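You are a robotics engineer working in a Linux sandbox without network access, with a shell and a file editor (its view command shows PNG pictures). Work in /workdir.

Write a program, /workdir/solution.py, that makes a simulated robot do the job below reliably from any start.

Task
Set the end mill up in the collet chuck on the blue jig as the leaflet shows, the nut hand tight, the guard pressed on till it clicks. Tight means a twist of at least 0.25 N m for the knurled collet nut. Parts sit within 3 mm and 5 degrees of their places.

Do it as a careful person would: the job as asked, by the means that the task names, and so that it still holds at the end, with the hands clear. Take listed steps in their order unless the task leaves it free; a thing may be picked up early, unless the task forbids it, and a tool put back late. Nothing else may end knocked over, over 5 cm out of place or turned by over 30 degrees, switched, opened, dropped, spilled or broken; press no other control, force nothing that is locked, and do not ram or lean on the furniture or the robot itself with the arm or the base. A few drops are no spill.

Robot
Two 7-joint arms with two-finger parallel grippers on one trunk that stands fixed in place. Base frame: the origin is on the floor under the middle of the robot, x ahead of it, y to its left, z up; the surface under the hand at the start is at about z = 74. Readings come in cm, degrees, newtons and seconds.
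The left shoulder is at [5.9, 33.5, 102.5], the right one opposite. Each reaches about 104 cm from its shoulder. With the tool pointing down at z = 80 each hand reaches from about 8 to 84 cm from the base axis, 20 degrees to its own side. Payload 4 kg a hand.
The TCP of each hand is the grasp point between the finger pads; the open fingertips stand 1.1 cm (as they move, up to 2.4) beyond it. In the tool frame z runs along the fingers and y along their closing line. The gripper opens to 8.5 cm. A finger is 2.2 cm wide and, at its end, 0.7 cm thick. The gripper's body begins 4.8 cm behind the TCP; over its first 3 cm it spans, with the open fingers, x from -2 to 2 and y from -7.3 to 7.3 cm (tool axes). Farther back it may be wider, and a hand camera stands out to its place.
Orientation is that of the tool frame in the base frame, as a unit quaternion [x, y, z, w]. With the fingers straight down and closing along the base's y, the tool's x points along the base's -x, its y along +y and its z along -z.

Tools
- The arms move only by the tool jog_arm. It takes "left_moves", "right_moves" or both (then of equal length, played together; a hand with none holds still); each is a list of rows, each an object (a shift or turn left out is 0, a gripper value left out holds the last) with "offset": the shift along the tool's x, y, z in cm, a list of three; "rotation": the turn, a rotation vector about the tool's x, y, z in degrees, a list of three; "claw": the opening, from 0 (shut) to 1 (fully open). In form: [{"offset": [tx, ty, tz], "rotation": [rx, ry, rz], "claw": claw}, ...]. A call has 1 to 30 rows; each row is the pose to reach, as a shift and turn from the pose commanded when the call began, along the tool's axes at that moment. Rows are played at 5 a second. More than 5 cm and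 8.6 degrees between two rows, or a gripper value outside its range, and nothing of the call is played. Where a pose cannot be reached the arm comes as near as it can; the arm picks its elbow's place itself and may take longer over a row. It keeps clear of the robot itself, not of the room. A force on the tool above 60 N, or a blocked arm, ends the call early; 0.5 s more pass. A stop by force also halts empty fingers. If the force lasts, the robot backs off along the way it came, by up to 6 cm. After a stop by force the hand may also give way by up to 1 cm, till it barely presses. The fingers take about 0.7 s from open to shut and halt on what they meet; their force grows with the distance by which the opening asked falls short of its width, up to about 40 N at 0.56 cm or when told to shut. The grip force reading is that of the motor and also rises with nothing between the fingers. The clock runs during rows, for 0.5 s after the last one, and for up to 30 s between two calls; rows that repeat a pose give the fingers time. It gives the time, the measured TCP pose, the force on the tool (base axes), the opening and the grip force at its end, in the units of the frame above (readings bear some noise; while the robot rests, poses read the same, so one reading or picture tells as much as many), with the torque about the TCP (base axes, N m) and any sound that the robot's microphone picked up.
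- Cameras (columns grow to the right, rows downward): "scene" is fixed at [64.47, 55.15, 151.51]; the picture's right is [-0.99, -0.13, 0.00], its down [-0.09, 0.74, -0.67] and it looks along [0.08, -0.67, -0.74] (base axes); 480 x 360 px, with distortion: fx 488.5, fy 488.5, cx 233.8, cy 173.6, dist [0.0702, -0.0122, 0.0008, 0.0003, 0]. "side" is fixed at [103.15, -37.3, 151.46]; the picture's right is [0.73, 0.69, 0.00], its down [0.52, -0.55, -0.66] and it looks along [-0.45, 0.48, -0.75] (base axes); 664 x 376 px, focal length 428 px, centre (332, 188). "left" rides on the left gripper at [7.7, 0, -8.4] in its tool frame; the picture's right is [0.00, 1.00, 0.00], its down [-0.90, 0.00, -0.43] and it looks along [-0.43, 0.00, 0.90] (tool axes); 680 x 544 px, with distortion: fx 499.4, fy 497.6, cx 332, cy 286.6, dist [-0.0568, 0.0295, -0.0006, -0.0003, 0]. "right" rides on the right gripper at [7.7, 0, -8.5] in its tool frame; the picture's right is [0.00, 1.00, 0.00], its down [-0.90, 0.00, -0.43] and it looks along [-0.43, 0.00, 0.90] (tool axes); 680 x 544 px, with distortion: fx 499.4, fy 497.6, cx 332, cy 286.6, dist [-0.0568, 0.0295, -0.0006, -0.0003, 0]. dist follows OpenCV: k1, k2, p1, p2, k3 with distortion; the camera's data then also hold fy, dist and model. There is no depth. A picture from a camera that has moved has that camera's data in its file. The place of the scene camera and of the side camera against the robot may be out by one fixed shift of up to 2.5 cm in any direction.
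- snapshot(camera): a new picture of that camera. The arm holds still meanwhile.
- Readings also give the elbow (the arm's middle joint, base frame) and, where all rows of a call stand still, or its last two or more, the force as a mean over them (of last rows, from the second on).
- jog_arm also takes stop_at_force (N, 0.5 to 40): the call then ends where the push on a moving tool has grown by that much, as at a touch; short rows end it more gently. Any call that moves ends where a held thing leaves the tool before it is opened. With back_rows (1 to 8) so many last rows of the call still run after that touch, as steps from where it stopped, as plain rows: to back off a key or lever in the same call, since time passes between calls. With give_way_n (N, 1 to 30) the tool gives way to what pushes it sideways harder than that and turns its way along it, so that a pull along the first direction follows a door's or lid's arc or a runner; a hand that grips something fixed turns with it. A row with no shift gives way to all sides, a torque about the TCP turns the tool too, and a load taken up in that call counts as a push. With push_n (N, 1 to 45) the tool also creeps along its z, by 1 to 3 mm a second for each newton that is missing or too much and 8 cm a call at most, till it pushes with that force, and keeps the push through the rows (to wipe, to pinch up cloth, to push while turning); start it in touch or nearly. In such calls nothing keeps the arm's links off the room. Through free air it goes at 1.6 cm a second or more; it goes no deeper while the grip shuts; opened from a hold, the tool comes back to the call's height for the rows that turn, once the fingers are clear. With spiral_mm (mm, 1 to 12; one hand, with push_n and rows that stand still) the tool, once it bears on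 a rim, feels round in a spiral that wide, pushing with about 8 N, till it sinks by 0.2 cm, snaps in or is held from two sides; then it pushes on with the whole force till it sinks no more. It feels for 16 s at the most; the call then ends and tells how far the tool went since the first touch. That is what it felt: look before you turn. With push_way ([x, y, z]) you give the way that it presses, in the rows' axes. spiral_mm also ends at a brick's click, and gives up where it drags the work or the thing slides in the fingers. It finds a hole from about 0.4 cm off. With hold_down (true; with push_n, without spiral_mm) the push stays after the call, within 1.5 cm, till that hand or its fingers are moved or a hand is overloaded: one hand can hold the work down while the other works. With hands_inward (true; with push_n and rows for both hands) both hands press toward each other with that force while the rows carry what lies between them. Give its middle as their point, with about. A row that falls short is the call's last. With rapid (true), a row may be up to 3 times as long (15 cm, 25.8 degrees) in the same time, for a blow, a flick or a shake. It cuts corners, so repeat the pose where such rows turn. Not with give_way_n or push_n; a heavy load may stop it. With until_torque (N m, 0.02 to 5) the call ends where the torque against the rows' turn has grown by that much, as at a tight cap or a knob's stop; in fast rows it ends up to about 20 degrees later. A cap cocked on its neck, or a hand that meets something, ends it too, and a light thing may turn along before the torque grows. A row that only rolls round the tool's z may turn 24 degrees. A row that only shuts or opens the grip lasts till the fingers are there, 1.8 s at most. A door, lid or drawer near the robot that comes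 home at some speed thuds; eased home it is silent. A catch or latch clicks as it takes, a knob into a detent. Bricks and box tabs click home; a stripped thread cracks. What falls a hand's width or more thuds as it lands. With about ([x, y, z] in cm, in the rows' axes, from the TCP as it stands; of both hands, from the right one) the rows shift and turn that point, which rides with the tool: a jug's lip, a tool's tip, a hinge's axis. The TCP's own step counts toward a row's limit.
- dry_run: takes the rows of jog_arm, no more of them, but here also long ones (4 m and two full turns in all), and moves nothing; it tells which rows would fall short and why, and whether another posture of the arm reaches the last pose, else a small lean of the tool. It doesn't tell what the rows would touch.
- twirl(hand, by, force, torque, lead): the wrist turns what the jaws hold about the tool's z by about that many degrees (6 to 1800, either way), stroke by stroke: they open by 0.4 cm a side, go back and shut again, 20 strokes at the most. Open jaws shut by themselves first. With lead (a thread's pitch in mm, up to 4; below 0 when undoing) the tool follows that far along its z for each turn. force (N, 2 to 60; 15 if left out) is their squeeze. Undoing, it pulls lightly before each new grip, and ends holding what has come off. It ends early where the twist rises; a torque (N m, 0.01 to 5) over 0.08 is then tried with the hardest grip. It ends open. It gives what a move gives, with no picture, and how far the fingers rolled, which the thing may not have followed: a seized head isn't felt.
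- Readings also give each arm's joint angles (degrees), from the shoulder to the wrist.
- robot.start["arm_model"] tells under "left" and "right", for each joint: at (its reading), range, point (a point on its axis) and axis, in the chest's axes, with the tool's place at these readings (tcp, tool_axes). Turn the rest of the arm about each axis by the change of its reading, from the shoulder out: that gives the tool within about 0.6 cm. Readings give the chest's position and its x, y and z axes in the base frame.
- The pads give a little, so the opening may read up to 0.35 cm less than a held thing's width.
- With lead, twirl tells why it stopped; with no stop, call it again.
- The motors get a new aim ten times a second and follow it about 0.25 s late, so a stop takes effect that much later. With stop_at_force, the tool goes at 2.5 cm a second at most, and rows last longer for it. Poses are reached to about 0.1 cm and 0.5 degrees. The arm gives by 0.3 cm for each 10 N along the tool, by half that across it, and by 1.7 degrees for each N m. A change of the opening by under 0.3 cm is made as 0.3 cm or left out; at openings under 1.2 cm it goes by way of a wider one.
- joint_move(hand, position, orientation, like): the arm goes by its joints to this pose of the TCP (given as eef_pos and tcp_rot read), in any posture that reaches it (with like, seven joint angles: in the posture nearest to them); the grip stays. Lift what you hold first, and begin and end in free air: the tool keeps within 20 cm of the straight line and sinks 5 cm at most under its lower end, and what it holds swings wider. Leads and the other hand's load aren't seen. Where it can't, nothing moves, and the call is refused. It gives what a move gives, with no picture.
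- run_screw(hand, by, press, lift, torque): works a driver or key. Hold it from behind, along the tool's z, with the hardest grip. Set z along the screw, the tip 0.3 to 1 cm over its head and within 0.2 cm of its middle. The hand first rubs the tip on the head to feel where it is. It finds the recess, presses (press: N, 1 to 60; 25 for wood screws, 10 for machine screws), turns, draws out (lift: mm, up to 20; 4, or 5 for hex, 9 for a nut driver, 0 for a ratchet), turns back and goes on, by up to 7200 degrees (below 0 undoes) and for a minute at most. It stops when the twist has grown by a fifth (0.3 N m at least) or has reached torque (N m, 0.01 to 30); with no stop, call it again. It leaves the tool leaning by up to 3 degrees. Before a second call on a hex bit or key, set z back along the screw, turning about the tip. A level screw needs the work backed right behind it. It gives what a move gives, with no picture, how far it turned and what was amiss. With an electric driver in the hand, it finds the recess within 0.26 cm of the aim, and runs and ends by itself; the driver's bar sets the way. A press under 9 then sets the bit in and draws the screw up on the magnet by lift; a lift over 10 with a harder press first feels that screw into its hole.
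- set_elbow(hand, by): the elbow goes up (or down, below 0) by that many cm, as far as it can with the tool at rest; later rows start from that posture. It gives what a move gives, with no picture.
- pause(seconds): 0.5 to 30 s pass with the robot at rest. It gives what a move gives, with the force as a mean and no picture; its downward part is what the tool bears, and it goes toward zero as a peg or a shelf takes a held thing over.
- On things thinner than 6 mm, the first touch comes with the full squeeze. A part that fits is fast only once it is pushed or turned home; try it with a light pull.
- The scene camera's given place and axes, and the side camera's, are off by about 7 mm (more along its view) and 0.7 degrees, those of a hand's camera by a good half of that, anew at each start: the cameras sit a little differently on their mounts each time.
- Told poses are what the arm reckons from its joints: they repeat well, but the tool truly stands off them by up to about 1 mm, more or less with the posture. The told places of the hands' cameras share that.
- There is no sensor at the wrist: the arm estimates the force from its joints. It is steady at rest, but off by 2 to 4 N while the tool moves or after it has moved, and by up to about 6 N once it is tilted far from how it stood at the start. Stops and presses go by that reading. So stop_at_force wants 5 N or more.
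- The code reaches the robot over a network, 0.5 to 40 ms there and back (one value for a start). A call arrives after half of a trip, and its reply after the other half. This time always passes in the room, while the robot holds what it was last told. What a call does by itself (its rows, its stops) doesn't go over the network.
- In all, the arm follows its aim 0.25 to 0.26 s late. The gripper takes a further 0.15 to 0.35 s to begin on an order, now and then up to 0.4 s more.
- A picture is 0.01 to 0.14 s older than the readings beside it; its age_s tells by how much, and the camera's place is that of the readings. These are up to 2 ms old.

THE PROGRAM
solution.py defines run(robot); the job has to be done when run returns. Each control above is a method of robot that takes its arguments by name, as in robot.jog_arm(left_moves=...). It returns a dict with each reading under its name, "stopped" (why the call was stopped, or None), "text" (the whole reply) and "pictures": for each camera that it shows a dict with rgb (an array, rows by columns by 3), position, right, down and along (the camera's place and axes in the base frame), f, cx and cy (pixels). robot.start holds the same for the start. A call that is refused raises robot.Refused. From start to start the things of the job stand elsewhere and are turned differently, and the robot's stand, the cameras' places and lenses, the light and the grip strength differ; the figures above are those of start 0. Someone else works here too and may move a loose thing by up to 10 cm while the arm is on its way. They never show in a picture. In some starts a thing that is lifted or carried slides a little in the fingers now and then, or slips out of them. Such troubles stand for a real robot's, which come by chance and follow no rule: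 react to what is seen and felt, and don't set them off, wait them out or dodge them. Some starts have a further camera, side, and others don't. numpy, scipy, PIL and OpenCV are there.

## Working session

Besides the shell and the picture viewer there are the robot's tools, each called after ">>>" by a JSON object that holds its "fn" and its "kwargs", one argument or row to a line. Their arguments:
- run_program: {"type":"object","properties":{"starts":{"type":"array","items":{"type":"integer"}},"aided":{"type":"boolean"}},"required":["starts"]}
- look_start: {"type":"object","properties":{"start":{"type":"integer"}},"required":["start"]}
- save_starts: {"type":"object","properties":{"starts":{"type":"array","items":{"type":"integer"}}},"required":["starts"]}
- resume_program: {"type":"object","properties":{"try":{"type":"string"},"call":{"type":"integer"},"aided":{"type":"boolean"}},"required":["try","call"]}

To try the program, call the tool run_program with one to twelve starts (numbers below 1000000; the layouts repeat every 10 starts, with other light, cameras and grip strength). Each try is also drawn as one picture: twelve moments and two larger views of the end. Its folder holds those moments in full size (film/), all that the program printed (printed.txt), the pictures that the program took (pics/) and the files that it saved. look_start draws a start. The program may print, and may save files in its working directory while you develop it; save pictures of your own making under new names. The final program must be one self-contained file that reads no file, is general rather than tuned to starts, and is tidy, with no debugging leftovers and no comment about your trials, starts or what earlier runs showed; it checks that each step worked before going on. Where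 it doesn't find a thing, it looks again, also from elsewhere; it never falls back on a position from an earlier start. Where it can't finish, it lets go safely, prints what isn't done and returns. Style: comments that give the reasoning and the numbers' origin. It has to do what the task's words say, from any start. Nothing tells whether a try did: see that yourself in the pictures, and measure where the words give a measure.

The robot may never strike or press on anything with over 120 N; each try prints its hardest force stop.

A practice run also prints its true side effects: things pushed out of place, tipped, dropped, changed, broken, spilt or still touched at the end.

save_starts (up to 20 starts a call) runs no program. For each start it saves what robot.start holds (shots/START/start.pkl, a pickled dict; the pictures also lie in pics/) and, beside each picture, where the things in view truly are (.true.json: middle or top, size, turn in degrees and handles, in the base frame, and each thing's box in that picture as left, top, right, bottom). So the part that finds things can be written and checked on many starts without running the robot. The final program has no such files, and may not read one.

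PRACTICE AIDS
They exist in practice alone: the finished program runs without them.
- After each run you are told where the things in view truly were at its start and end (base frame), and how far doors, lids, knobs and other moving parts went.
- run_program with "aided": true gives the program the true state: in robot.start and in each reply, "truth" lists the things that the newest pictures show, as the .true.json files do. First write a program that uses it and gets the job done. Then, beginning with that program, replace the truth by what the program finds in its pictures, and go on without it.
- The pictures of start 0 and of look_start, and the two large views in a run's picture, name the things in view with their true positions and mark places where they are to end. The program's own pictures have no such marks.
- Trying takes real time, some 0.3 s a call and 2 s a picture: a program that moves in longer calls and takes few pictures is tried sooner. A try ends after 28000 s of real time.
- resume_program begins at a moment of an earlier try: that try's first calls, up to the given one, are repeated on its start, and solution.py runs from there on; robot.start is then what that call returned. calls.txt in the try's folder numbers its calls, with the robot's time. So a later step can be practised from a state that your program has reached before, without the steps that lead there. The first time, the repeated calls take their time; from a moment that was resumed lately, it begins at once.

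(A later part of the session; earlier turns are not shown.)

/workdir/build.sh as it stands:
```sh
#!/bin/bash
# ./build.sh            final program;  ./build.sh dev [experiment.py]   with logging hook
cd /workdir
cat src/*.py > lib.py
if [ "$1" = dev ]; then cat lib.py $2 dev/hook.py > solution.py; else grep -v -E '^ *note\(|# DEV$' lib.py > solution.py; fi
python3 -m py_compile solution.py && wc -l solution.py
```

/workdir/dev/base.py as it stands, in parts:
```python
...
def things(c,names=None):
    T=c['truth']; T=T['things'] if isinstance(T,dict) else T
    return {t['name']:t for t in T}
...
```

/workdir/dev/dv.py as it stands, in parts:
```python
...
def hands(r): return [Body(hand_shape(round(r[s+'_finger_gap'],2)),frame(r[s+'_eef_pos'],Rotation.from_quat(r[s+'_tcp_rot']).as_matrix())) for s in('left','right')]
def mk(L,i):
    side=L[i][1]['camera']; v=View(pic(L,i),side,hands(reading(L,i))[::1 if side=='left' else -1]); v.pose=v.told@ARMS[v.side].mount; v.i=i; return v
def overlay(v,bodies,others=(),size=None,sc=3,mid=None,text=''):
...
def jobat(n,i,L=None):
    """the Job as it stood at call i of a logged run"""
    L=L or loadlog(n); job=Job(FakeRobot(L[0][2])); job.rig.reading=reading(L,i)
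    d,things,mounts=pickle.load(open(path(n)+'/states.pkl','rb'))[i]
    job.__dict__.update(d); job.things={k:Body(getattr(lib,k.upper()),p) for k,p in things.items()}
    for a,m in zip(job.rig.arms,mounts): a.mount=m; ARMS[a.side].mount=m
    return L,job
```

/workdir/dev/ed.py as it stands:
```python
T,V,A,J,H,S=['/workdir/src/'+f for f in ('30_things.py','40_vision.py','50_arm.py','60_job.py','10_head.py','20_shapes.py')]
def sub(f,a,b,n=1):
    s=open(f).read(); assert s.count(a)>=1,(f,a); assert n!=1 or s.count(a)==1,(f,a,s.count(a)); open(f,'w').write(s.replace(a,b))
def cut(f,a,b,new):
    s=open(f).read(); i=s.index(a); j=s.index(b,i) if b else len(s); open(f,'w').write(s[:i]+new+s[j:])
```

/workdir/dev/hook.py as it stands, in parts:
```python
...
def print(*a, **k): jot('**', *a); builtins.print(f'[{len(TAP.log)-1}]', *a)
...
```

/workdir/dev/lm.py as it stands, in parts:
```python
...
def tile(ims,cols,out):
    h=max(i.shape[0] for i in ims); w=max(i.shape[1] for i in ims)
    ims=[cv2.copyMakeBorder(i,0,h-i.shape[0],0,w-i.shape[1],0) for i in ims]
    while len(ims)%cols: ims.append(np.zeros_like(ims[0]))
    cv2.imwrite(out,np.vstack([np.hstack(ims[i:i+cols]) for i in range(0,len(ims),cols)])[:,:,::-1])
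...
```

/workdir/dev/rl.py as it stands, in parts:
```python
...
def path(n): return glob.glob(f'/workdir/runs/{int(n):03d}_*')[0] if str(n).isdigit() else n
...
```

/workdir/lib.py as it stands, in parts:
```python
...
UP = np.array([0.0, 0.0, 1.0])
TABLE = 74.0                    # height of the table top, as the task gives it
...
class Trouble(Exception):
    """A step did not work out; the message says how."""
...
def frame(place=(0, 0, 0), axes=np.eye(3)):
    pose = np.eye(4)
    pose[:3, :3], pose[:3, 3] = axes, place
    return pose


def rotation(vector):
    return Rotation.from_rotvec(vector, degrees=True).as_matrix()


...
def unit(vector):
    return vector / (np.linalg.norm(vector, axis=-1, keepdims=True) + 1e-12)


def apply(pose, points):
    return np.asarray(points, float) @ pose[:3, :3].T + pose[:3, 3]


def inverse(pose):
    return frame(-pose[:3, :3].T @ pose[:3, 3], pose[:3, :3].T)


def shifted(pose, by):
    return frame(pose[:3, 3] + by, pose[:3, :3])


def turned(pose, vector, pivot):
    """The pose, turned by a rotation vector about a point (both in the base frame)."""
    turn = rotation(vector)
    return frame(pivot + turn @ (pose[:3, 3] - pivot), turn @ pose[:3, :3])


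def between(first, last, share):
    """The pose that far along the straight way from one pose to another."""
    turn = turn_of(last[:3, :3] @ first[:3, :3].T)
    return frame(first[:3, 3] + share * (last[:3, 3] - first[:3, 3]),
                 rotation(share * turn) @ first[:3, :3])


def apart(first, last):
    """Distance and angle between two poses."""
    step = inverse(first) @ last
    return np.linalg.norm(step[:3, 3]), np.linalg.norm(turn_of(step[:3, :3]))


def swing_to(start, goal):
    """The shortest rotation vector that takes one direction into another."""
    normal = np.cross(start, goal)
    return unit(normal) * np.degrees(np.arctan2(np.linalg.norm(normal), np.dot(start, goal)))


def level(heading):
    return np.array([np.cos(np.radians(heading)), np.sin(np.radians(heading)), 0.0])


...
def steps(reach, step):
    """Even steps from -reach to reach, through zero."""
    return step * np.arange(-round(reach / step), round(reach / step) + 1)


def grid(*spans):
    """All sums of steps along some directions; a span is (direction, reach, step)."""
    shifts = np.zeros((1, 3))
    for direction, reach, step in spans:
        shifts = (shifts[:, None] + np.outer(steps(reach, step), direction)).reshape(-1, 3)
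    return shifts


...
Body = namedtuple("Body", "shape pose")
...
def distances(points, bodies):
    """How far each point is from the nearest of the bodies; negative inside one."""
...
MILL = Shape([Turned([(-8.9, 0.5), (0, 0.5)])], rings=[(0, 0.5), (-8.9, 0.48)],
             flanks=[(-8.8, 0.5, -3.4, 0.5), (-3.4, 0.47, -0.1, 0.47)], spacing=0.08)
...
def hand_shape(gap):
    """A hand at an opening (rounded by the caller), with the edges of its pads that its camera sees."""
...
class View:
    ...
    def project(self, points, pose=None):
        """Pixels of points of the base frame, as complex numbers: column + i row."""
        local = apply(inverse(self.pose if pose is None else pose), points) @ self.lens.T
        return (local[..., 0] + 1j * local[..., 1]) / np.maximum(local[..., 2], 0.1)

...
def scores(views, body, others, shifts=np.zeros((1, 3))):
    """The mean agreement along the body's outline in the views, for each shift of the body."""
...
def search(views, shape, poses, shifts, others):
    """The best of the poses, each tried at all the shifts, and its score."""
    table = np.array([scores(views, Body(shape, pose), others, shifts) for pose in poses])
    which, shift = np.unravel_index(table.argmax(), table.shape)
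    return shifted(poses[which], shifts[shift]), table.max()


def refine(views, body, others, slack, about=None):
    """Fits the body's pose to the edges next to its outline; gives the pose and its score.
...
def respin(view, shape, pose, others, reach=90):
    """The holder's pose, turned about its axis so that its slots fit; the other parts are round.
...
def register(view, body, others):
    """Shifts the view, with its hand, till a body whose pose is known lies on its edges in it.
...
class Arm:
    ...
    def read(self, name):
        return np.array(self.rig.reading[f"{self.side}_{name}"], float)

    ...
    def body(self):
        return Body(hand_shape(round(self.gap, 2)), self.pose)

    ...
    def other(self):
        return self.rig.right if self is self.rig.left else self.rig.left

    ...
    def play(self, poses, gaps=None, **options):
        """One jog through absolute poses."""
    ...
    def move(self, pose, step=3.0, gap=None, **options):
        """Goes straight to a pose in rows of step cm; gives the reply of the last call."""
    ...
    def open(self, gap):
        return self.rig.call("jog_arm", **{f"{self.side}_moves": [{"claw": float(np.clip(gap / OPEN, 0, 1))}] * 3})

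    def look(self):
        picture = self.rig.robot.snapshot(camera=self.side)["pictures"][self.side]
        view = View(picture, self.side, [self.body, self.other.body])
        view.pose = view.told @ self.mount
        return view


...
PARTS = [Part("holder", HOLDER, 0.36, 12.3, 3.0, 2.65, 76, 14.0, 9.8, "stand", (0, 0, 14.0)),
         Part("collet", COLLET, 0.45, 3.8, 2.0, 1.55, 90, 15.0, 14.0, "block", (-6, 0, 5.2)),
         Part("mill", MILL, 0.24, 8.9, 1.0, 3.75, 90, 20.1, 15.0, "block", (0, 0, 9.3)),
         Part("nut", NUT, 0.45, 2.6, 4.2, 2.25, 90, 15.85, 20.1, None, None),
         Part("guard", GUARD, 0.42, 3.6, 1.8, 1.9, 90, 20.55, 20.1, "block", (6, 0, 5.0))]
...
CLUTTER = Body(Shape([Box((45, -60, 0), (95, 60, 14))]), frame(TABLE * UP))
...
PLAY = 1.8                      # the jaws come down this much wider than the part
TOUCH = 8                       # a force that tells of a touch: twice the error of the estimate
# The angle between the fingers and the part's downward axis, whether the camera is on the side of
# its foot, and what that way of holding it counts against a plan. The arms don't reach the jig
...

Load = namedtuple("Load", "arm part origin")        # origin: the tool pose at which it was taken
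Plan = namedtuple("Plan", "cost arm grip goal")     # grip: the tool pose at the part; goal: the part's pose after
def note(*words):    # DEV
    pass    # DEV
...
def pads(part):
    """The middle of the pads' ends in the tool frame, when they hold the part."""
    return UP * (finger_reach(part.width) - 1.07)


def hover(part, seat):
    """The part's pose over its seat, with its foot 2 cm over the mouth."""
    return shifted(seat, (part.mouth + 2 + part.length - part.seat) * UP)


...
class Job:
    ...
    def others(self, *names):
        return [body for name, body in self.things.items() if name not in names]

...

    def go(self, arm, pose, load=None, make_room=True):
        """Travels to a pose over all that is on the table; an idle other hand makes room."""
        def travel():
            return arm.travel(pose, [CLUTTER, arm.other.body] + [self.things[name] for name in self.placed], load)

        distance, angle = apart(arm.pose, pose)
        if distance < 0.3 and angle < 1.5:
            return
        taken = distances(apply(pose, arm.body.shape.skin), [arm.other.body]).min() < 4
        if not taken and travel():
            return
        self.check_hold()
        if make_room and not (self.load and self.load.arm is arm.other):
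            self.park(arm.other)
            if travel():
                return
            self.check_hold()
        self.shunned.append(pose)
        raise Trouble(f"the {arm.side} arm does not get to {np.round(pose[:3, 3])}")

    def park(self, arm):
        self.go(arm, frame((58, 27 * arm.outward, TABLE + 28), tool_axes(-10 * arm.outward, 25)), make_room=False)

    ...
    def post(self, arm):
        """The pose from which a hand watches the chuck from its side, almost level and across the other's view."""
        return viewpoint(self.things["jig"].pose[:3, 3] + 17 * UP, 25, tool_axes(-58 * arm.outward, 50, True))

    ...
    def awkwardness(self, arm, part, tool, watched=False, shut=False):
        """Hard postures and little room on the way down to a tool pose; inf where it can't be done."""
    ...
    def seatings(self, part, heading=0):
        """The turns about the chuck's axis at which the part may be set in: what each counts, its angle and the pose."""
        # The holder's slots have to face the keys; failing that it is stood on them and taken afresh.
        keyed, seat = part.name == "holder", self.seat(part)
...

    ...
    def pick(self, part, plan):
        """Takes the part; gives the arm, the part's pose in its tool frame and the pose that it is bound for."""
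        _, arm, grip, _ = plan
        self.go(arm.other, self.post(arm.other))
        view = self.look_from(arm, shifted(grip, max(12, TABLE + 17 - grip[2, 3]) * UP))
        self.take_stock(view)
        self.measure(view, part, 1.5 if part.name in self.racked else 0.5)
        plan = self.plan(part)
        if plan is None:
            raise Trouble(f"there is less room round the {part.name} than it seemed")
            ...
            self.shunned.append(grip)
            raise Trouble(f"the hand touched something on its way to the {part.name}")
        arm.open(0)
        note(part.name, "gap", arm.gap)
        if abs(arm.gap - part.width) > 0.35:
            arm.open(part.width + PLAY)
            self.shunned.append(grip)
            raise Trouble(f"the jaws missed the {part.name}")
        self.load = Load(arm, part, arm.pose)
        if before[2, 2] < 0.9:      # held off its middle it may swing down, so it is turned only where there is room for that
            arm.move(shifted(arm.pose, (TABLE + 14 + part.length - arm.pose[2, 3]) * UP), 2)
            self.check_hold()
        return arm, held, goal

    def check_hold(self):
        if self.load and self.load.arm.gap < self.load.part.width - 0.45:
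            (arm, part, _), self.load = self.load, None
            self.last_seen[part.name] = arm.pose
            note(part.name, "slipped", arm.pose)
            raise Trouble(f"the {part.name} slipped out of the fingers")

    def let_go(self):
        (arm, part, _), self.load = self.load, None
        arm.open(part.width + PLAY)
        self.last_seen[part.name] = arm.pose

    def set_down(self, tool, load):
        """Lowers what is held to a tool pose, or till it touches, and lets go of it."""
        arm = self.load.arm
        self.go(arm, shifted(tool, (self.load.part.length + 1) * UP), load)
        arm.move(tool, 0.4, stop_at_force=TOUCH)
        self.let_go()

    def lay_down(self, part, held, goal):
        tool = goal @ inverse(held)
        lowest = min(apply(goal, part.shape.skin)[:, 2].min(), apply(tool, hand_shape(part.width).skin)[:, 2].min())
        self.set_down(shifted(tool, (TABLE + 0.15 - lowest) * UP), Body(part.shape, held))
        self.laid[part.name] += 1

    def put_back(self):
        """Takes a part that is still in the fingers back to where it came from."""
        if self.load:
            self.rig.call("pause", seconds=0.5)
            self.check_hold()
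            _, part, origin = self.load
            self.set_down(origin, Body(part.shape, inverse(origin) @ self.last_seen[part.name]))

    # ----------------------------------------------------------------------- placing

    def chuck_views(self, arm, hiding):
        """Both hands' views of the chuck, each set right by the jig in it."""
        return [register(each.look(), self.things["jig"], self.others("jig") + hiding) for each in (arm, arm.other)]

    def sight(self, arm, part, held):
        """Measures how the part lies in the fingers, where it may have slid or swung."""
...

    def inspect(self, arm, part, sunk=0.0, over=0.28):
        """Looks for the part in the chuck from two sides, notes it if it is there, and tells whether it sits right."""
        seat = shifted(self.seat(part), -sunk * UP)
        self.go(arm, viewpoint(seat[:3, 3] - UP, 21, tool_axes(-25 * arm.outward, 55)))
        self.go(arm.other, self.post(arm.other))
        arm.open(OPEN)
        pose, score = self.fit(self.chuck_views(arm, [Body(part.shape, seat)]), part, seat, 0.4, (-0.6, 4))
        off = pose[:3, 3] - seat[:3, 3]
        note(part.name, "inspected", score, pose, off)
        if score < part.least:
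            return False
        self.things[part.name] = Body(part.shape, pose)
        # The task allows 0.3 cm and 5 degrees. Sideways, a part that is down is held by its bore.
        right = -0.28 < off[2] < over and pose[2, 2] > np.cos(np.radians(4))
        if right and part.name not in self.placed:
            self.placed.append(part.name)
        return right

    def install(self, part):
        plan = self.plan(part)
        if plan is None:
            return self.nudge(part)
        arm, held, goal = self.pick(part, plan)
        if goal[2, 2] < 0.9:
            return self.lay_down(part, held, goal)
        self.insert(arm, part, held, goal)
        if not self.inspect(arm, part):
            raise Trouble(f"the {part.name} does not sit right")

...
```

```bash
cd /workdir && grep -h -E '(nut|guard|collet) lowered' runs/0{26,28,29,30,32}*/notes.txt | awk '{print}' | python3 -c "
import sys,re
for l in sys.stdin:
    m=re.search(r'to go \[(.*?)\]',l); v=list(map(float,m[1].split()))
    if v[2]>0.4: print(l[:200].rstrip())
"; cat > /tmp/s1.py <<'EOF'
from dv import *
L,job=jobat('runs/032_start41',106); P=PARTS[2]; ims=[]
for call,top,ax in ((106,(72.86,1.92,100.04),(-.8,-1.6)),(116,(72.96,1.99,99.83),(.3,0))):
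    pose=frame(top,rotation(swing_to(UP,unit(np.r_[np.radians(ax),1]))))
    for i in (call-1,call):
        v=register(mk(L,i),job.things['jig'],job.others('jig')+[Body(MILL,pose)])
        ims.append(overlay(v,[Body(MILL,pose),job.things['collet']],job.others('collet'),size=300,sc=2,mid=v.project(np.array([73,2,93.])),text=f"{scores([v],Body(MILL,pose),job.others())[0]:.2f}"))
tile(ims,2,'/tmp/a.png')
EOF
./py /tmp/s1.py
```

```text
[127 327s] nut lowered @[72.96  1.97 94.55] yaw 60.1 axis [-0.3 -0. ] to go [-0.   -0.11  4.92] [ 0.4 -0.3  0.2]   T [73.0, 2.1, 93.2] 3.0 1 [91.9, 94.6]
[132 337s] nut lowered @[72.98  2.06 94.55] yaw 60.2 axis [0.1 0. ] to go [ 0.02 -0.01  4.93] [ 0.6 -1.6  0.1]   T [73.1, 2.2, 93.2] 3.0 1 [91.9, 94.6]
[146 566s] nut lowered @[73.15  2.07 94.55] yaw 40.1 axis [-0.4 -0.3] to go [0.12 0.06 4.86] [ 1.3 -1.  -2.3]   T [73.2, 2.1, 93.2] -67.0 2 [91.8, 94.6]
[178 640s] nut lowered @[73.12  2.03 94.64] yaw 70.1 axis [-0.5  0. ] to go [0.05 0.07 4.95] [ 2.  -0.3 -1.1]   T [73.1, 2.1, 93.2] -14.0 1 [91.9, 94.6]
[279 1050s] guard lowered @[73.13  2.09 97.75] yaw -0.3 axis [-0.1 -0.1] to go [0.06 0.13 3.36] [ 2.1  0.8 -0.7]   T [73.1, 2.2, 95.9] -98.0 0 [94.1, 97.7]
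[182 659s] nut lowered @[72.92  1.99 94.53] yaw 69.8 axis [0.1 0. ] to go [-0.01  0.07  4.84] [-1.3  0.9  1.6]   T [72.9, 2.1, 93.2] -37.0 3 [91.7, 94.6]
```

View /tmp/a.png

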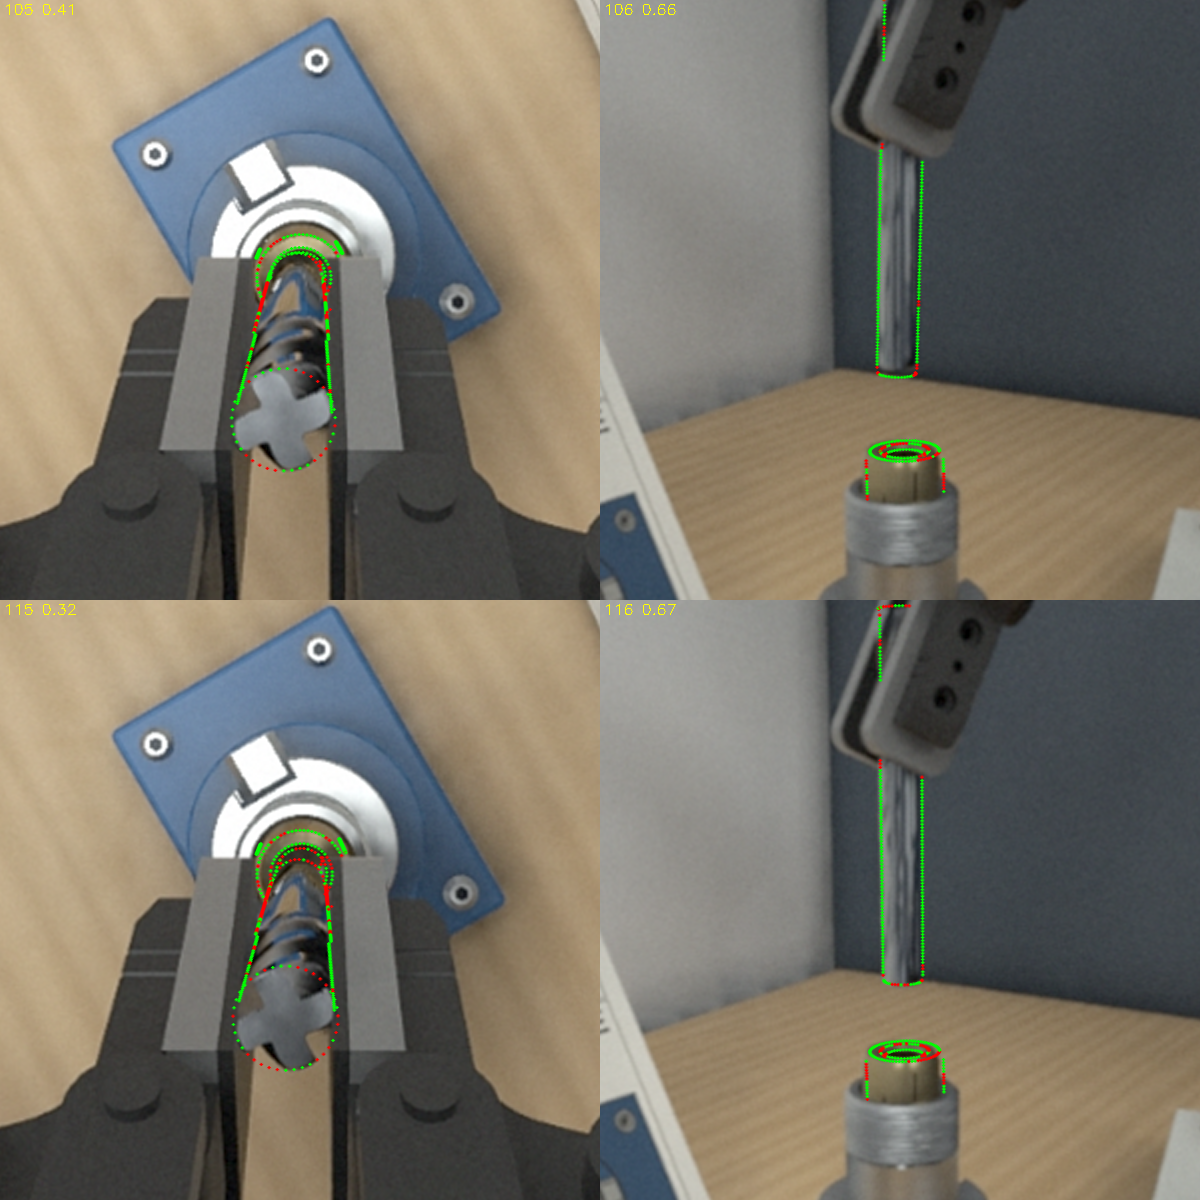

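```bash
cd /workdir && cat > /tmp/e.py <<'EOF'
import sys; sys.path.insert(0,'dev')
from ed import *
sub(J,'''Load = namedtuple("Load", "arm part origin")        # origin: the tool pose at which it was taken''',
'''Load = namedtuple("Load", "arm part held origin")   # held: its pose in the tool frame; origin: the tool pose that took it''')
cut(J,'    def go(self, arm, pose, load=None, make_room=True):','    def park(self, arm):','''    def go(self, arm, pose, make_room=True):
        """Travels to a pose over all that is on the table; an idle other hand makes room."""
        def travel():
            load = Body(self.load.part.shape, self.load.held) if self.load and self.load.arm is arm else None
            return arm.travel(pose, [CLUTTER, arm.other.body] + [self.things[name] for name in self.placed], load)

        distance, angle = apart(arm.pose, pose)
        if distance < 0.3 and angle < 1.5:
            return
        taken = distances(apply(pose, arm.body.shape.skin), [arm.other.body]).min() < 4
        if not taken and travel():
            return
        self.check_hold()
        if make_room and not (self.load and self.load.arm is arm.other):
            self.park(arm.other)
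            if travel():
                return
            self.check_hold()
        self.shunned.append(pose)
        raise Trouble(f"the {arm.side} arm does not get to {np.round(pose[:3, 3])}")

    def carry(self, pose):
        """Takes what is held to a pose."""
        self.go(self.load.arm, pose @ inverse(self.load.held))
        self.check_hold()

''')
sub(J,'''"""Takes the part; gives the arm, the part's pose in its tool frame and the pose that it is bound for."""''','''"""Takes the part; gives the pose that it is bound for."""''')
sub(J,"self.load = Load(arm, part, arm.pose)","self.load = Load(arm, part, held, arm.pose)")
sub(J,"        return arm, held, goal\n","        return goal\n")
cut(J,'    def check_hold(self):','    def inspect(self, arm, part','''    def check_hold(self):
        if self.load and self.load.arm.gap < self.load.part.width - 0.45:
            (arm, part, _, _), self.load = self.load, None
            self.last_seen[part.name] = arm.pose
            note(part.name, "slipped", arm.pose)
            raise Trouble(f"the {part.name} slipped out of the fingers")

    # ----------------------------------------------------------------------- placing

    def let_go(self):
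        (arm, part, _, _), self.load = self.load, None
        arm.open(part.width + PLAY)
        self.last_seen[part.name] = arm.pose

    def lower(self, *way):
        """Lowers what is held through some poses till it bears; gives how far it is then above the last one."""
        arm, part, held, _ = self.load
        for pose in way:
            if arm.move(pose @ inverse(held), 0.25, stop_at_force=TOUCH)["stopped"]:
                break
        self.check_hold()
        note(part.name, "lowered", arm.pose @ held, "to go", (arm.pose @ held - way[-1])[:3, 3], arm.read("ft_force"))
        # Higher than the keys, which stand 1 cm, it is on a rim. The narrowest mouth, the collet's,
        # takes the mill from 0.13 cm off, which is about as well as it is seen; so it feels round.
        if (arm.pose @ held - way[-1])[2, 3] > 1.15:
            arm.play([arm.pose] * 3, push_n=TOUCH, spiral_mm=4, push_way=(-arm.pose[2, :3]).tolist())
            self.check_hold()
            note(part.name, "felt", arm.pose @ held, "to go", (arm.pose @ held - way[-1])[:3, 3], arm.read("ft_force"))
        return (arm.pose @ held - way[-1])[2, 3]

    def set_down(self, pose):
        self.carry(shifted(pose, (self.load.part.length + 1) * UP))
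        self.lower(pose)
        self.let_go()

    def lay_down(self, goal):
        _, part, held, _ = self.load
        skin = np.vstack([part.shape.skin, apply(inverse(held), hand_shape(part.width).skin)])
        self.set_down(shifted(goal, (TABLE + 0.15 - apply(goal, skin)[:, 2].min()) * UP))
        self.laid[part.name] += 1

    def put_back(self):
        """Takes a part that is still in the fingers back to where it came from."""
        if self.load:
            self.rig.call("pause", seconds=0.5)
            self.check_hold()
            arm, part, held, origin = self.load
            home = self.last_seen[part.name]
            # If it has swung too far to be set down as it was, the hand at least goes back as it came.
            self.set_down(home if np.isfinite(self.awkwardness(arm, part, home @ inverse(held))) else origin @ held)

    def chuck_views(self, arm, hiding):
        """Both hands' views of the chuck, each set right by the jig in it."""
        return [register(each.look(), self.things["jig"], self.others("jig") + hiding) for each in (arm, arm.other)]

    def sight(self):
        """Measures how the part lies in the fingers, where it may have slid or swung."""
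        arm, part, held, _ = self.load
        views = self.chuck_views(arm, [Body(part.shape, arm.pose @ held)])
        tool, others = views[0].hands[0].pose, self.others()
        # The flat jaws keep its axis in the plane between them.
        held = turned(held, swing_to(held[:3, 2], held[:3, 2] * (1, 0, 1)), pads(part))
        pose = tool @ shifted(held, (0, -held[1, 3], 0))
        across, axis = np.cross(tool[:3, 1], pose[:3, 2]), pose[:3, 2]
        about = frame(apply(tool, pads(part)), np.column_stack([across, tool[:3, 1], axis]))
        for swing, slide in ((12, 1.2), (60, 2.4)):
            poses = [turned(pose, turn * tool[:3, 1], about[:3, 3]) for turn in steps(swing, 1.5)]
            found, _ = search(views, part.shape, poses, grid((axis, slide, 0.1), (across, slide / 2, 0.1)), others)
            found, score = refine(views, Body(part.shape, respin(views[0], part.shape, found, others, 12)), others,
                                  [0.3, 0.04, 0.3, 0.3, 3, 0.01], about)
            note(part.name, "held", score, found, apply(found, -part.length * UP), "expected", apply(pose, -part.length * UP))
            if score > max(part.least, 0.35):
                self.load = self.load._replace(held=inverse(arm.pose) @ found)
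                return
        raise Trouble(f"the {part.name} is not to be made out in the fingers")

    def line_up(self, seat):
        """Brings what is held upright over the chuck by sight; gives the seat to go for."""
        arm, part, _, _ = self.load

        def cost(pose, watched):
            return self.awkwardness(arm, part, shifted(pose, 0.7 * UP) @ inverse(self.load.held), watched)

        for _ in range(6):
            self.carry(hover(part, seat))
            self.go(arm.other, self.post(arm.other))
            self.check_hold()
            self.sight()
            if not np.isfinite(cost(seat, False)):      # it has swung: the hand has to come from another side
                _, _, seat = min(self.seatings(part), key=lambda seating: seating[0] + cost(seating[2], True))
            if not np.isfinite(cost(seat, False)):
                break
            distance, angle = apart(arm.pose @ self.load.held, hover(part, seat))
            if distance < 0.4 and angle < 4:
                return seat
        raise Trouble(f"the {part.name} hangs askew in the fingers")

    def find_keys(self, end, short):
        """Tries the holder at other turns, as its slots take the keys only within 1.5 degrees; leaves it at the best."""
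        def lower_at(spin):
            spun = end @ frame(axes=rotation(spin * UP))
            self.load.arm.move(shifted(spun, 1.6 * UP) @ inverse(self.load.held))
            return self.lower(spun)

        shorts = {0: short}
        for spin in (2.5, -2.5, 5, -5):
            shorts[spin] = lower_at(spin)
            if shorts[spin] < HOME:
                return
        lower_at(min(shorts, key=shorts.get))

    def insert(self, seat):
        """Carries what is held over the chuck and lowers it in."""
        arm, part, _, _ = self.load
        for _ in range(8):
            seat = self.line_up(seat)
            # The collet goes in deeper than the fingers can follow; it drops the rest.
            end = shifted(seat, (0.7 if part.name == "collet" else -0.1) * UP)
            # The way halts just before the mouth and the seat, so that the arm meets them on its aim.
            short = self.lower(shifted(hover(part, seat), -1.5 * UP), shifted(end, 1.6 * UP), end)
            on_keys = part.name == "holder" and HOME <= short < 1.6
            if on_keys:
                self.find_keys(end, short)
            if on_keys or short < HOME:
                return self.let_go()
            arm.move(shifted(arm.pose, (hover(part, seat)[2, 3] - end[2, 3] - short) * UP), 1.5)
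        self.shunned.append(arm.pose)
        raise Trouble(f"the {part.name} does not go in")

''')
sub(J,'''        arm, held, goal = self.pick(part, plan)
        if goal[2, 2] < 0.9:
            return self.lay_down(part, held, goal)
        self.insert(arm, part, held, goal)
''','''        goal = self.pick(part, plan)
        arm = self.load.arm
        if goal[2, 2] < 0.9:
            return self.lay_down(goal)
        self.insert(goal)
''')
sub(J,"# The angle between the fingers","HOME = 0.45                     # a part that is down reads up to this much short: the arm backs off after a touch\n# The angle between the fingers")
EOF
python3 /tmp/e.py; cat > dev/x_drop2.py <<'EOF'
_carry = Job.carry
DROPPED=set(globals().get('SPARE',()))
def _dropcarry(self, pose):
    arm,part,held,_=self.load
    if part.name not in DROPPED:
        DROPPED.add(part.name); tool=pose@inverse(held)
        rng=np.random.default_rng(int(abs(TAP.log[0][2]['left_eef_pos'][0]*1000+TAP.log[0][2]['right_eef_pos'][1]*100))+len(DROPPED))
        lift=rng.uniform(max(part.length*.9+1,5),21); share=rng.uniform(0,.55)*(lift>12) or rng.uniform(0,.15)
        up=shifted(arm.pose,UP*lift); arm.move(up); self.check_hold()
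        arm.move(between(up,frame(np.r_[tool[:2,3],up[2,3]],tool[:3,:3]),share)); self.check_hold()
        arm.open(part.width+1.5); arm.open(0); note(part.name,'DROPPED',lift,share)
        self.check_hold()
    return _carry(self, pose)
Job.carry=_dropcarry
EOF
cat > dev/x_bias.py <<'EOF'
# every part's first lowering is aimed 0.2-0.3 off; the mill and the collet are put back once
_lower = Job.lower
BIASED=set(); RNG=np.random.default_rng()
def _blower(self,*way):
    name=self.load.part.name
    if len(way)==3 and name not in BIASED:
        BIASED.add(name); off=RNG.uniform(.2,.33)*level(RNG.uniform(0,360))*(name!='holder'); note(name,'BIAS',off)
        way=[shifted(p,off) for p in way]
    return _lower(self,*way)
Job.lower=_blower
_insert=Job.insert
BACK=set(globals().get('SPARE',()))
def _binsert(self,seat):
    name=self.load.part.name
    if name not in BACK:
        BACK.add(name); self.line_up(seat); raise Trouble('TEST put back')
    return _insert(self,seat)
Job.insert=_binsert
EOF
./build.sh; python3 dev/lint.py; ./build.sh dev dev/x_bias.py
```

```text
1620 solution.py
unused def run
unused var lower part
1621 lines
1727 solution.py
```

>>> {"fn": "run_program", "kwargs": {
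  "starts": [41,44,46,47,48],
  "aided": true
}}

```text
start 41: the program ran to its end; ended at 1424 s after 500 calls; force stops 0; side effects: none; picture: runs/034_start41/film.png
truly, at the start (base frame, cm): taper holder middle [73.4, 25.2, 81.8], turned -70.0 degrees; collet middle [69.5, -16.3, 77.3], turned -78.0 degrees; long end mill middle [70.7, -22.2, 78.8], turned -78.0 degrees; knurled collet nut middle [57.8, -5.0, 75.3], turned -102.0 degrees; tip guard middle [71.9, -28.1, 77.2], turned -78.0 degrees; collet block middle [70.7, -22.2, 75.3], turned -78.0 degrees; holder stand middle [73.4, 25.2, 78.4], turned -105.0 degrees
truly, at the end (base frame, cm): taper holder middle [73.0, 2.0, 81.8], turned -91.0 degrees; collet middle [73.0, 2.0, 87.1], turned 29.0 degrees; long end mill middle [73.0, 2.0, 89.6], turned -42.0 degrees; knurled collet nut middle [73.0, 2.0, 88.1], turned -84.0 degrees; tip guard middle [73.0, 2.0, 92.7], turned -71.0 degrees; holder stand middle [73.1, 25.1, 78.4], turned -105.0 degrees; collet block middle [70.7, -22.0, 75.3], turned -80.0 degrees; leaflet middle [96.0, 15.3, 87.3], turned -96.0 degrees
[51] To put the holder in place: TEST put back.
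[113] To put the collet in place: TEST put back.
[172] To put the mill in place: the mill slipped out of the fingers.
[262] To put the nut in place: TEST put back.
[298] To put the nut in place: the nut slipped out of the fingers.
[438] To put the guard in place: TEST put back.
[500] Done.

start 44: the program ran to its end; ended at 1291 s after 478 calls; force stops 0; side effects: none; picture: runs/034_start44/film.png
truly, at the start (base frame, cm): taper holder middle [71.7, 22.3, 81.8], turned -89.0 degrees; collet middle [70.7, -13.5, 77.3], turned -98.0 degrees; long end mill middle [69.9, -19.4, 78.8], turned -98.0 degrees; knurled collet nut middle [62.1, -22.7, 75.3], turned -81.0 degrees; tip guard middle [69.1, -25.4, 77.2], turned -98.0 degrees; collet block middle [69.9, -19.4, 75.3], turned -98.0 degrees; holder stand middle [71.7, 22.3, 78.4], turned -124.0 degrees
truly, at the end (base frame, cm): taper holder middle [73.0, 2.0, 81.8], turned -89.0 degrees; collet middle [73.0, 2.0, 87.1], turned -119.0 degrees; long end mill middle [73.0, 2.0, 89.6], turned -64.0 degrees; knurled collet nut middle [73.0, 2.0, 88.1], turned -34.0 degrees; tip guard middle [73.0, 2.0, 92.7], turned -100.0 degrees; holder stand middle [71.7, 22.3, 78.4], turned -124.0 degrees; collet block middle [70.0, -19.6, 75.3], turned -98.0 degrees
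[48] To put the holder in place: TEST put back.
[119] To put the collet in place: TEST put back.
[181] To put the mill in place: TEST put back.
[278] To put the nut in place: TEST put back.
[417] To put the guard in place: TEST put back.
[478] Done.

start 46: the program ran to its end; ended at 2097 s after 634 calls; force stops 0; side effects: none; picture: runs/034_start46/film.png
truly, at the start (base frame, cm): taper holder middle [59.8, 10.0, 81.8], turned -61.0 degrees; collet middle [71.9, -20.1, 77.3], turned -87.0 degrees; long end mill middle [72.2, -26.1, 78.8], turned -87.0 degrees; knurled collet nut middle [63.5, -18.1, 75.3], turned -114.0 degrees; tip guard middle [72.5, -32.1, 77.2], turned -87.0 degrees; holder stand middle [59.8, 10.0, 78.4], turned -96.0 degrees; collet block middle [72.2, -26.1, 75.3], turned -87.0 degrees
truly, at the end (base frame, cm): taper holder middle [73.0, 2.0, 81.8], turned -89.0 degrees; collet middle [73.0, 2.0, 87.1], turned -118.0 degrees; long end mill middle [73.0, 2.0, 89.6], turned -52.0 degrees; knurled collet nut middle [73.0, 2.0, 88.1], turned -83.0 degrees; tip guard middle [80.8, 2.7, 74.9], turned -4.0 degrees; collet block middle [72.0, -25.9, 75.3], turned -86.0 degrees; holder stand middle [59.6, 10.1, 78.4], turned -96.0 degrees; leaflet middle [89.1, 14.4, 87.3], turned -74.0 degrees
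[54] To put the holder in place: TEST put back.
[127] To put the collet in place: TEST put back.
[192] To put the mill in place: TEST put back.
[228] To put the mill in place: the mill slipped out of the fingers.
[287] To put the nut in place: TEST put back.
[420] To put the guard in place: the guard slipped out of the fingers.
[443] To put the guard in place: there is no room to take the guard.
[460] To put the guard in place: there is no room to take the guard.
[477] To put the guard in place: there is no room to take the guard.
[494] To put the guard in place: there is no room to take the guard.
[511] To put the guard in place: there is no room to take the guard.
[528] To put the guard in place: there is no room to take the guard.
[545] To put the guard in place: there is no room to take the guard.
[562] To put the guard in place: there is no room to take the guard.
[579] To put the guard in place: there is no room to take the guard.
[596] To put the guard in place: there is no room to take the guard.
[613] To put the guard in place: there is no room to take the guard.
[634] Not done: put the guard in place, press the guard on.

start 47: the program ran to its end; ended at 2926 s after 800 calls; force stops 0; side effects: none; picture: runs/034_start47/film.png
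truly, at the start (base frame, cm): taper holder middle [68.9, 16.4, 81.8], turned -74.0 degrees; collet middle [69.4, -20.4, 77.3], turned -64.0 degrees; long end mill middle [72.1, -25.8, 78.8], turned -64.0 degrees; knurled collet nut middle [68.1, -11.4, 75.3], turned -129.0 degrees; tip guard middle [74.7, -31.2, 77.2], turned -64.0 degrees; holder stand middle [68.9, 16.4, 78.4], turned -109.0 degrees
truly, at the end (base frame, cm): taper holder middle [73.0, 1.9, 81.8], turned -89.0 degrees; collet middle [73.0, 1.9, 87.1], turned 26.0 degrees; long end mill middle [93.7, 22.0, 74.5], turned 8.0 degrees; knurled collet nut middle [68.1, -11.4, 75.3], turned -129.0 degrees; tip guard middle [74.6, -31.2, 77.2], turned -64.0 degrees; holder stand middle [68.5, 16.3, 78.4], turned -109.0 degrees; collet block middle [72.0, -25.9, 75.3], turned -64.0 degrees
[49] To put the holder in place: TEST put back.
[112] To put the collet in place: TEST put back.
[174] To put the mill in place: TEST put back.
[247] To put the mill in place: the mill is no longer where it was.
[293] To put the mill in place: the mill slipped out of the fingers.
[313] To put the mill in place: there is no room to take the mill.
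[417] To put the mill in place: the mill is no longer where it was.
[442] To put the mill in place: the jaws missed the mill.
[476] To put the mill in place: the jaws missed the mill.
[505] To put the mill in place: the hand touched something on its way to the mill.
[559] To put the mill in place: the jaws missed the mill.
[649] To put the mill in place: the jaws missed the mill.
[722] To put the mill in place: the jaws missed the mill.
[781] To put the mill in place: there is no room to take the mill.
[800] Not done: put the mill in place, put the nut in place, tighten the nut, put the guard in place, press the guard on.

start 48: the program ran to its end; ended at 1546 s after 531 calls; force stops 0; side effects: none; picture: runs/034_start48/film.png
truly, at the start (base frame, cm): taper holder middle [63.8, 19.0, 81.8], turned -46.0 degrees; collet middle [71.0, -13.8, 77.3], turned -98.0 degrees; long end mill middle [70.1, -19.7, 78.8], turned -98.0 degrees; knurled collet nut middle [56.5, -14.6, 75.3], turned -81.0 degrees; tip guard middle [69.3, -25.7, 77.2], turned -98.0 degrees; holder stand middle [63.8, 19.0, 78.4], turned -81.0 degrees; collet block middle [70.1, -19.7, 75.3], turned -98.0 degrees
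truly, at the end (base frame, cm): taper holder middle [73.0, 2.0, 81.8], turned -88.0 degrees; collet middle [73.0, 2.1, 87.1], turned 35.0 degrees; long end mill middle [73.0, 2.0, 89.6], turned 39.0 degrees; knurled collet nut middle [73.0, 2.0, 88.1], turned -50.0 degrees; tip guard middle [73.0, 2.0, 92.8], turned 121.0 degrees; holder stand middle [63.7, 19.2, 78.4], turned -81.0 degrees; collet block middle [70.0, -19.7, 75.3], turned -98.0 degrees
[49] To put the holder in place: TEST put back.
[107] To put the collet in place: the collet slipped out of the fingers.
[164] To put the mill in place: the mill slipped out of the fingers.
[196] To put the mill in place: the mill slipped out of the fingers.
[227] To put the mill in place: the mill slipped out of the fingers.
[291] To put the nut in place: TEST put back.
[423] To put the guard in place: the guard slipped out of the fingers.
[452] To put the guard in place: the guard slipped out of the fingers.
[531] Done.
```

```bash
cd /workdir; grep -h -E 'BIAS|felt|lowered|went since|put back|thud' runs/034_start4[14]/notes.txt | cut -c1-200
```

```text
** To put the holder in place: TEST put back.
[57 237s] holder lowered @[73.26 25.17 88.45] yaw -70.5 axis [-0.1  0.3] to go [-0.01  0.02  0.49] [-3.5  0.2 -1.8]   T [73.3, 25.2, 81.9] -74.0 0 [75.7, 88.0]
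[85 456s] holder BIAS [ 0. -0.  0.]   T [73.0, 2.1, 91.7] -92.0 0 [85.6, 97.9]
[88 478s] holder lowered @[72.99  2.   88.11] yaw -90.2 axis [ 0.1 -0.2] to go [0.02 0.03 0.27] [-3.7 -1.2 -0.8]   T [73.0, 2.0, 81.9] -90.0 0 [75.7, 88.0]
** To put the collet in place: TEST put back.
[118 620s] collet lowered @[ 69.35 -16.28  79.35] yaw 0.2 axis [-0.1  0. ] to go [-0.    0.02  0.21] [1.1 1.  2.2]   T [69.2, -16.3, 77.3] -74.0 3 [75.4, 79.3]
[151 841s] collet BIAS [ 0.15 -0.28  0.  ]   T [73.0, 2.0, 91.9] 7.0 1 [90.0, 93.9]
[154 853s] collet lowered @[73.18  2.11 91.58] yaw 80.3 axis [-0.6 -0.6] to go [0.06 0.4  1.94] [-0.1  0.4  2.3]   T [73.1, 2.0, 89.7] 13.0 12 [87.6, 91.9]
   >> 155 ['the right tool went since the first touch: [-0.13, -0.39, -1.33]', 'stopped in row 3 (right hand): it sank and bears again, or is held from two sides']
[155 870s] collet felt @[73.06  1.88 89.62] yaw 80.3 axis [-0.8 -1.5] to go [-0.06  0.18 -0.02] [-1.1  1.3  1.4]   T [73.1, 1.9, 87.8] 15.0 1 [85.8, 89.7]
[204 1167s] mill lowered @[ 55.05 -13.61  75.41] yaw 0.1 axis [ 0.    1.   -0.01] to go [ 0.05 -0.06  0.01] [ 1.1  0.2 -0.1]   T [55.0, -18.1, 75.7] 180.0 90 [74.9, 76.4]
[239 1345s] mill BIAS [0.27 0.1  0.  ]   T [73.0, 2.0, 95.4] -42.0 0 [91.0, 99.9]
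[241 1352s] mill lowered @[73.21  2.03 97.81] yaw -100.1 axis [-0.1 -0.4] to go [-0.03 -0.05  3.87] [ 1.  -1.1 -2.9]   T [73.3, 2.0, 93.4] -42.0 0 [89.0, 97.9]
   >> 242 ['the right tool went since the first touch: [-0.37, 0.11, -3.82]', 'stopped in row 3 (right hand): it sank and bears again, or is held from two sides']
[242 1370s] mill felt @[72.82  2.11 93.99] yaw -100.0 axis [-0.6 -0.5] to go [-0.42  0.04  0.05] [ 0.9 -1.8 -3.1]   T [72.9, 2.0, 89.7] -42.0 1 [85.2, 94.1]
** To put the nut in place: TEST put back.
[266 1482s] nut lowered @[57.78 -5.01 76.79] yaw -11.3 axis [ 0.1 -0.4] to go [ 0.05  0.02 -0.04] [ 1.2 -1.2 -1.6]   T [57.8, -5.0, 75.4] -107.0 1 [74.0, 76.7]
[332 1778s] nut BIAS [-0.   0.3  0. ]   T [73.0, 2.1, 97.2] -62.0 0 [95.9, 98.5]
[334 1790s] nut lowered @[73.02  2.27 94.57] yaw 40.1 axis [-0.2 -0.5] to go [ 0.05 -0.    4.88] [ 2.3 -0.1 -0.8]   T [73.0, 2.3, 93.2] -62.0 3 [91.7, 94.6]
   >> 335 ['the right tool went since the first touch: [0.01, 0.06, -0.04]']
[335 1842s] nut felt @[73.05  2.35 94.52] yaw 41.0 axis [-0.4 -0.6] to go [0.08 0.07 4.83] [0.2 0.4 6.5]   T [73.1, 2.4, 93.1] -61.0 6 [91.6, 94.7]
[345 1874s] nut lowered @[72.94  1.96 89.99] yaw 39.6 axis [-0.3 -0.1] to go [-0.03 -0.01  0.3 ] [-2.4 -0.7  2.5]   T [73.0, 2.0, 88.5] -62.0 0 [87.2, 89.8]
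** To put the guard in place: TEST put back.
[442 2331s] guard lowered @[ 71.79 -28.04  80.1 ] yaw -0.3 axis [0.  0.1] to go [0.09 0.05 1.23] [1.8 0.5 0.8]   T [71.9, -28.0, 78.3] -77.0 0 [76.5, 80.1]
   >> 443 ['the right tool went since the first touch: [0.02, 0.03, -0.08]']
[443 2381s] guard felt @[ 71.83 -27.99  78.96] yaw -1.2 axis [-0.5 -0.3] to go [0.12 0.1  0.09] [3.  1.3 7.5]   T [71.9, -27.9, 77.2] -76.0 0 [75.4, 79.0]
[475 2566s] guard BIAS [0.18 0.1  0.  ]   T [73.1, 2.1, 98.1] -70.0 2 [96.3, 99.9]
[477 2577s] guard lowered @[73.19  2.06 97.7 ] yaw 9.9 axis [-0.1 -0.2] to go [ 0.04 -0.01  3.31] [-0.2  2.   0.5]   T [73.3, 2.2, 95.9] -69.0 1 [94.1, 97.7]
   >> 478 ['the right tool went since the first touch: [-0.26, -0.23, -3.08]', 'stopped in row 3 (right hand): it sank and bears again, or is held from two sides']
[478 2595s] guard felt @[72.96  1.88 94.63] yaw 9.7 axis [-2.  -1.9] to go [-0.18 -0.19  0.24] [ 1.6 -1.7  0.8]   T [73.1, 2.0, 92.8] -69.0 2 [91.0, 94.7]
** To put the holder in place: TEST put back.
[54 223s] holder lowered @[71.66 22.26 88.03] yaw -88.6 axis [0.  0.2] to go [0.01 0.   0.1 ] [-0.5 -0.6 -3.4]   T [71.7, 22.3, 81.9] -89.0 0 [75.7, 88.0]
[92 451s] holder BIAS [-0. -0.  0.]   T [73.1, 2.1, 91.9] -90.0 1 [85.7, 98.1]
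[95 473s] holder lowered @[73.11  1.98 88.04] yaw -89.8 axis [-0.   0.3] to go [ 0.04 -0.01  0.23] [-1.9 -0.2 -0.5]   T [73.0, 2.0, 81.9] -90.0 0 [75.7, 88.0]
** To put the collet in place: TEST put back.
[124 595s] collet lowered @[ 70.82 -13.67  79.21] yaw -0.1 axis [ 0.1 -0. ] to go [-0.   -0.    0.06] [ 0.2  0.2 -1.3]   T [70.8, -13.6, 77.3] -98.0 1 [75.4, 79.2]
[157 772s] collet BIAS [ 0.2  -0.19  0.  ]   T [72.9, 2.2, 91.8] -128.0 2 [89.9, 93.8]
[160 783s] collet lowered @[73.2   1.83 89.55] yaw -30.2 axis [-0.2  0. ] to go [-0.07  0.03 -0.06] [-3.   2.2  0.1]   T [73.1, 1.9, 87.6] -128.0 2 [85.7, 89.6]
** To put the mill in place: TEST put back.
[186 889s] mill lowered @[ 70.04 -19.61  83.32] yaw -0.4 axis [-0.2  0.1] to go [-0.01  0.01  0.12] [1.7 0.2 0.1]   T [69.9, -19.5, 78.9] -99.0 0 [74.4, 83.3]
[219 1052s] mill lowered @[57.14 -7.07 85.39] yaw -27.6 axis [ 0.47  0.88 -0.01] to go [-0.08  1.08  9.99] [7.6 7.9 5.8]   T [55.0, -10.8, 85.5] 152.0 90 [84.8, 86.2]
[220 1053s] mill felt @[56.67 -8.38 83.83] yaw -26.6 axis [ 0.48  0.88 -0.06] to go [-0.55 -0.24  8.43] [-2.7 -4.3 -6.4]   T [54.5, -12.2, 84.1] 146.0 87 [83.2, 85.0]
   >> 221 ['the right upper arm leant on something, up to 37 N', 'heard: thud', 'hardest press of base, trunk or arm so far: 70 N']
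[255 1228s] mill BIAS [ 0.14 -0.24  0.  ]   T [73.0, 2.1, 95.3] -67.0 0 [90.9, 99.8]
[257 1237s] mill lowered @[73.23  1.75 97.91] yaw -90.0 axis [-0.3 -0.2] to go [ 0.02 -0.01  4.  ] [ 0.7 -1.3 -0.7]   T [73.1, 1.8, 93.4] -67.0 1 [89.0, 97.9]
   >> 258 ['the right tool went since the first touch: [-0.19, 0.4, -3.85]', 'hardest press of base, trunk or arm so far: 70 N', 'stopped in row 3 (right hand): it sank and bears again, or is held fro
[258 1263s] mill felt @[73.03  2.09 94.09] yaw -90.5 axis [-0.9 -1.3] to go [-0.19  0.34  0.18] [ 1.6 -2.2 -0.1]   T [73.0, 2.1, 89.7] -67.0 3 [85.2, 94.1]
** To put the nut in place: TEST put back.
[282 1373s] nut lowered @[ 62.34 -22.69  76.83] yaw 2.9 axis [0.2 0.2] to go [0.09 0.01 0.01] [ 1.7  1.5 -2.6]   T [62.4, -22.7, 75.5] -75.0 1 [74.1, 76.8]
[317 1507s] nut BIAS [ 0.01 -0.24  0.  ]   T [72.9, 1.9, 97.0] -11.0 0 [95.6, 98.3]
[320 1526s] nut lowered @[73.04  1.9  89.98] yaw 59.8 axis [-0.2  0.3] to go [-0.04  0.15  0.32] [-2.   1.   1.5]   T [73.1, 1.9, 88.6] -12.0 0 [87.2, 89.9]
** To put the guard in place: TEST put back.
[421 1959s] guard lowered @[ 69.22 -25.7   80.07] yaw -0.1 axis [-0.3  0.1] to go [ 0.05 -0.04  1.14] [ 0.6  2.  -0.3]   T [69.2, -25.6, 78.3] -98.0 0 [76.5, 80.1]
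[453 2104s] guard BIAS [ 0.26 -0.17  0.  ]   T [73.1, 2.1, 97.8] -101.0 1 [96.0, 99.7]
[455 2113s] guard lowered @[73.28  1.9  97.7 ] yaw -0.3 axis [ 0.  -0.3] to go [-0.04  0.08  3.34] [ 0.1 -0.1 -1.1]   T [73.3, 1.9, 95.9] -101.0 1 [94.1, 97.7]
   >> 456 ['the right tool went since the first touch: [-0.35, 0.16, -3.07]', 'hardest press of base, trunk or arm so far: 70 N', 'stopped in row 3 (right hand): it sank and bears again, or is held fr
[456 2149s] guard felt @[72.97  2.06 94.62] yaw -0.2 axis [-1.4  0.2] to go [-0.35  0.25  0.26] [ 0.7  1.9 -1. ]   T [73.0, 2.1, 92.8] -101.0 2 [91.0, 94.7]
```

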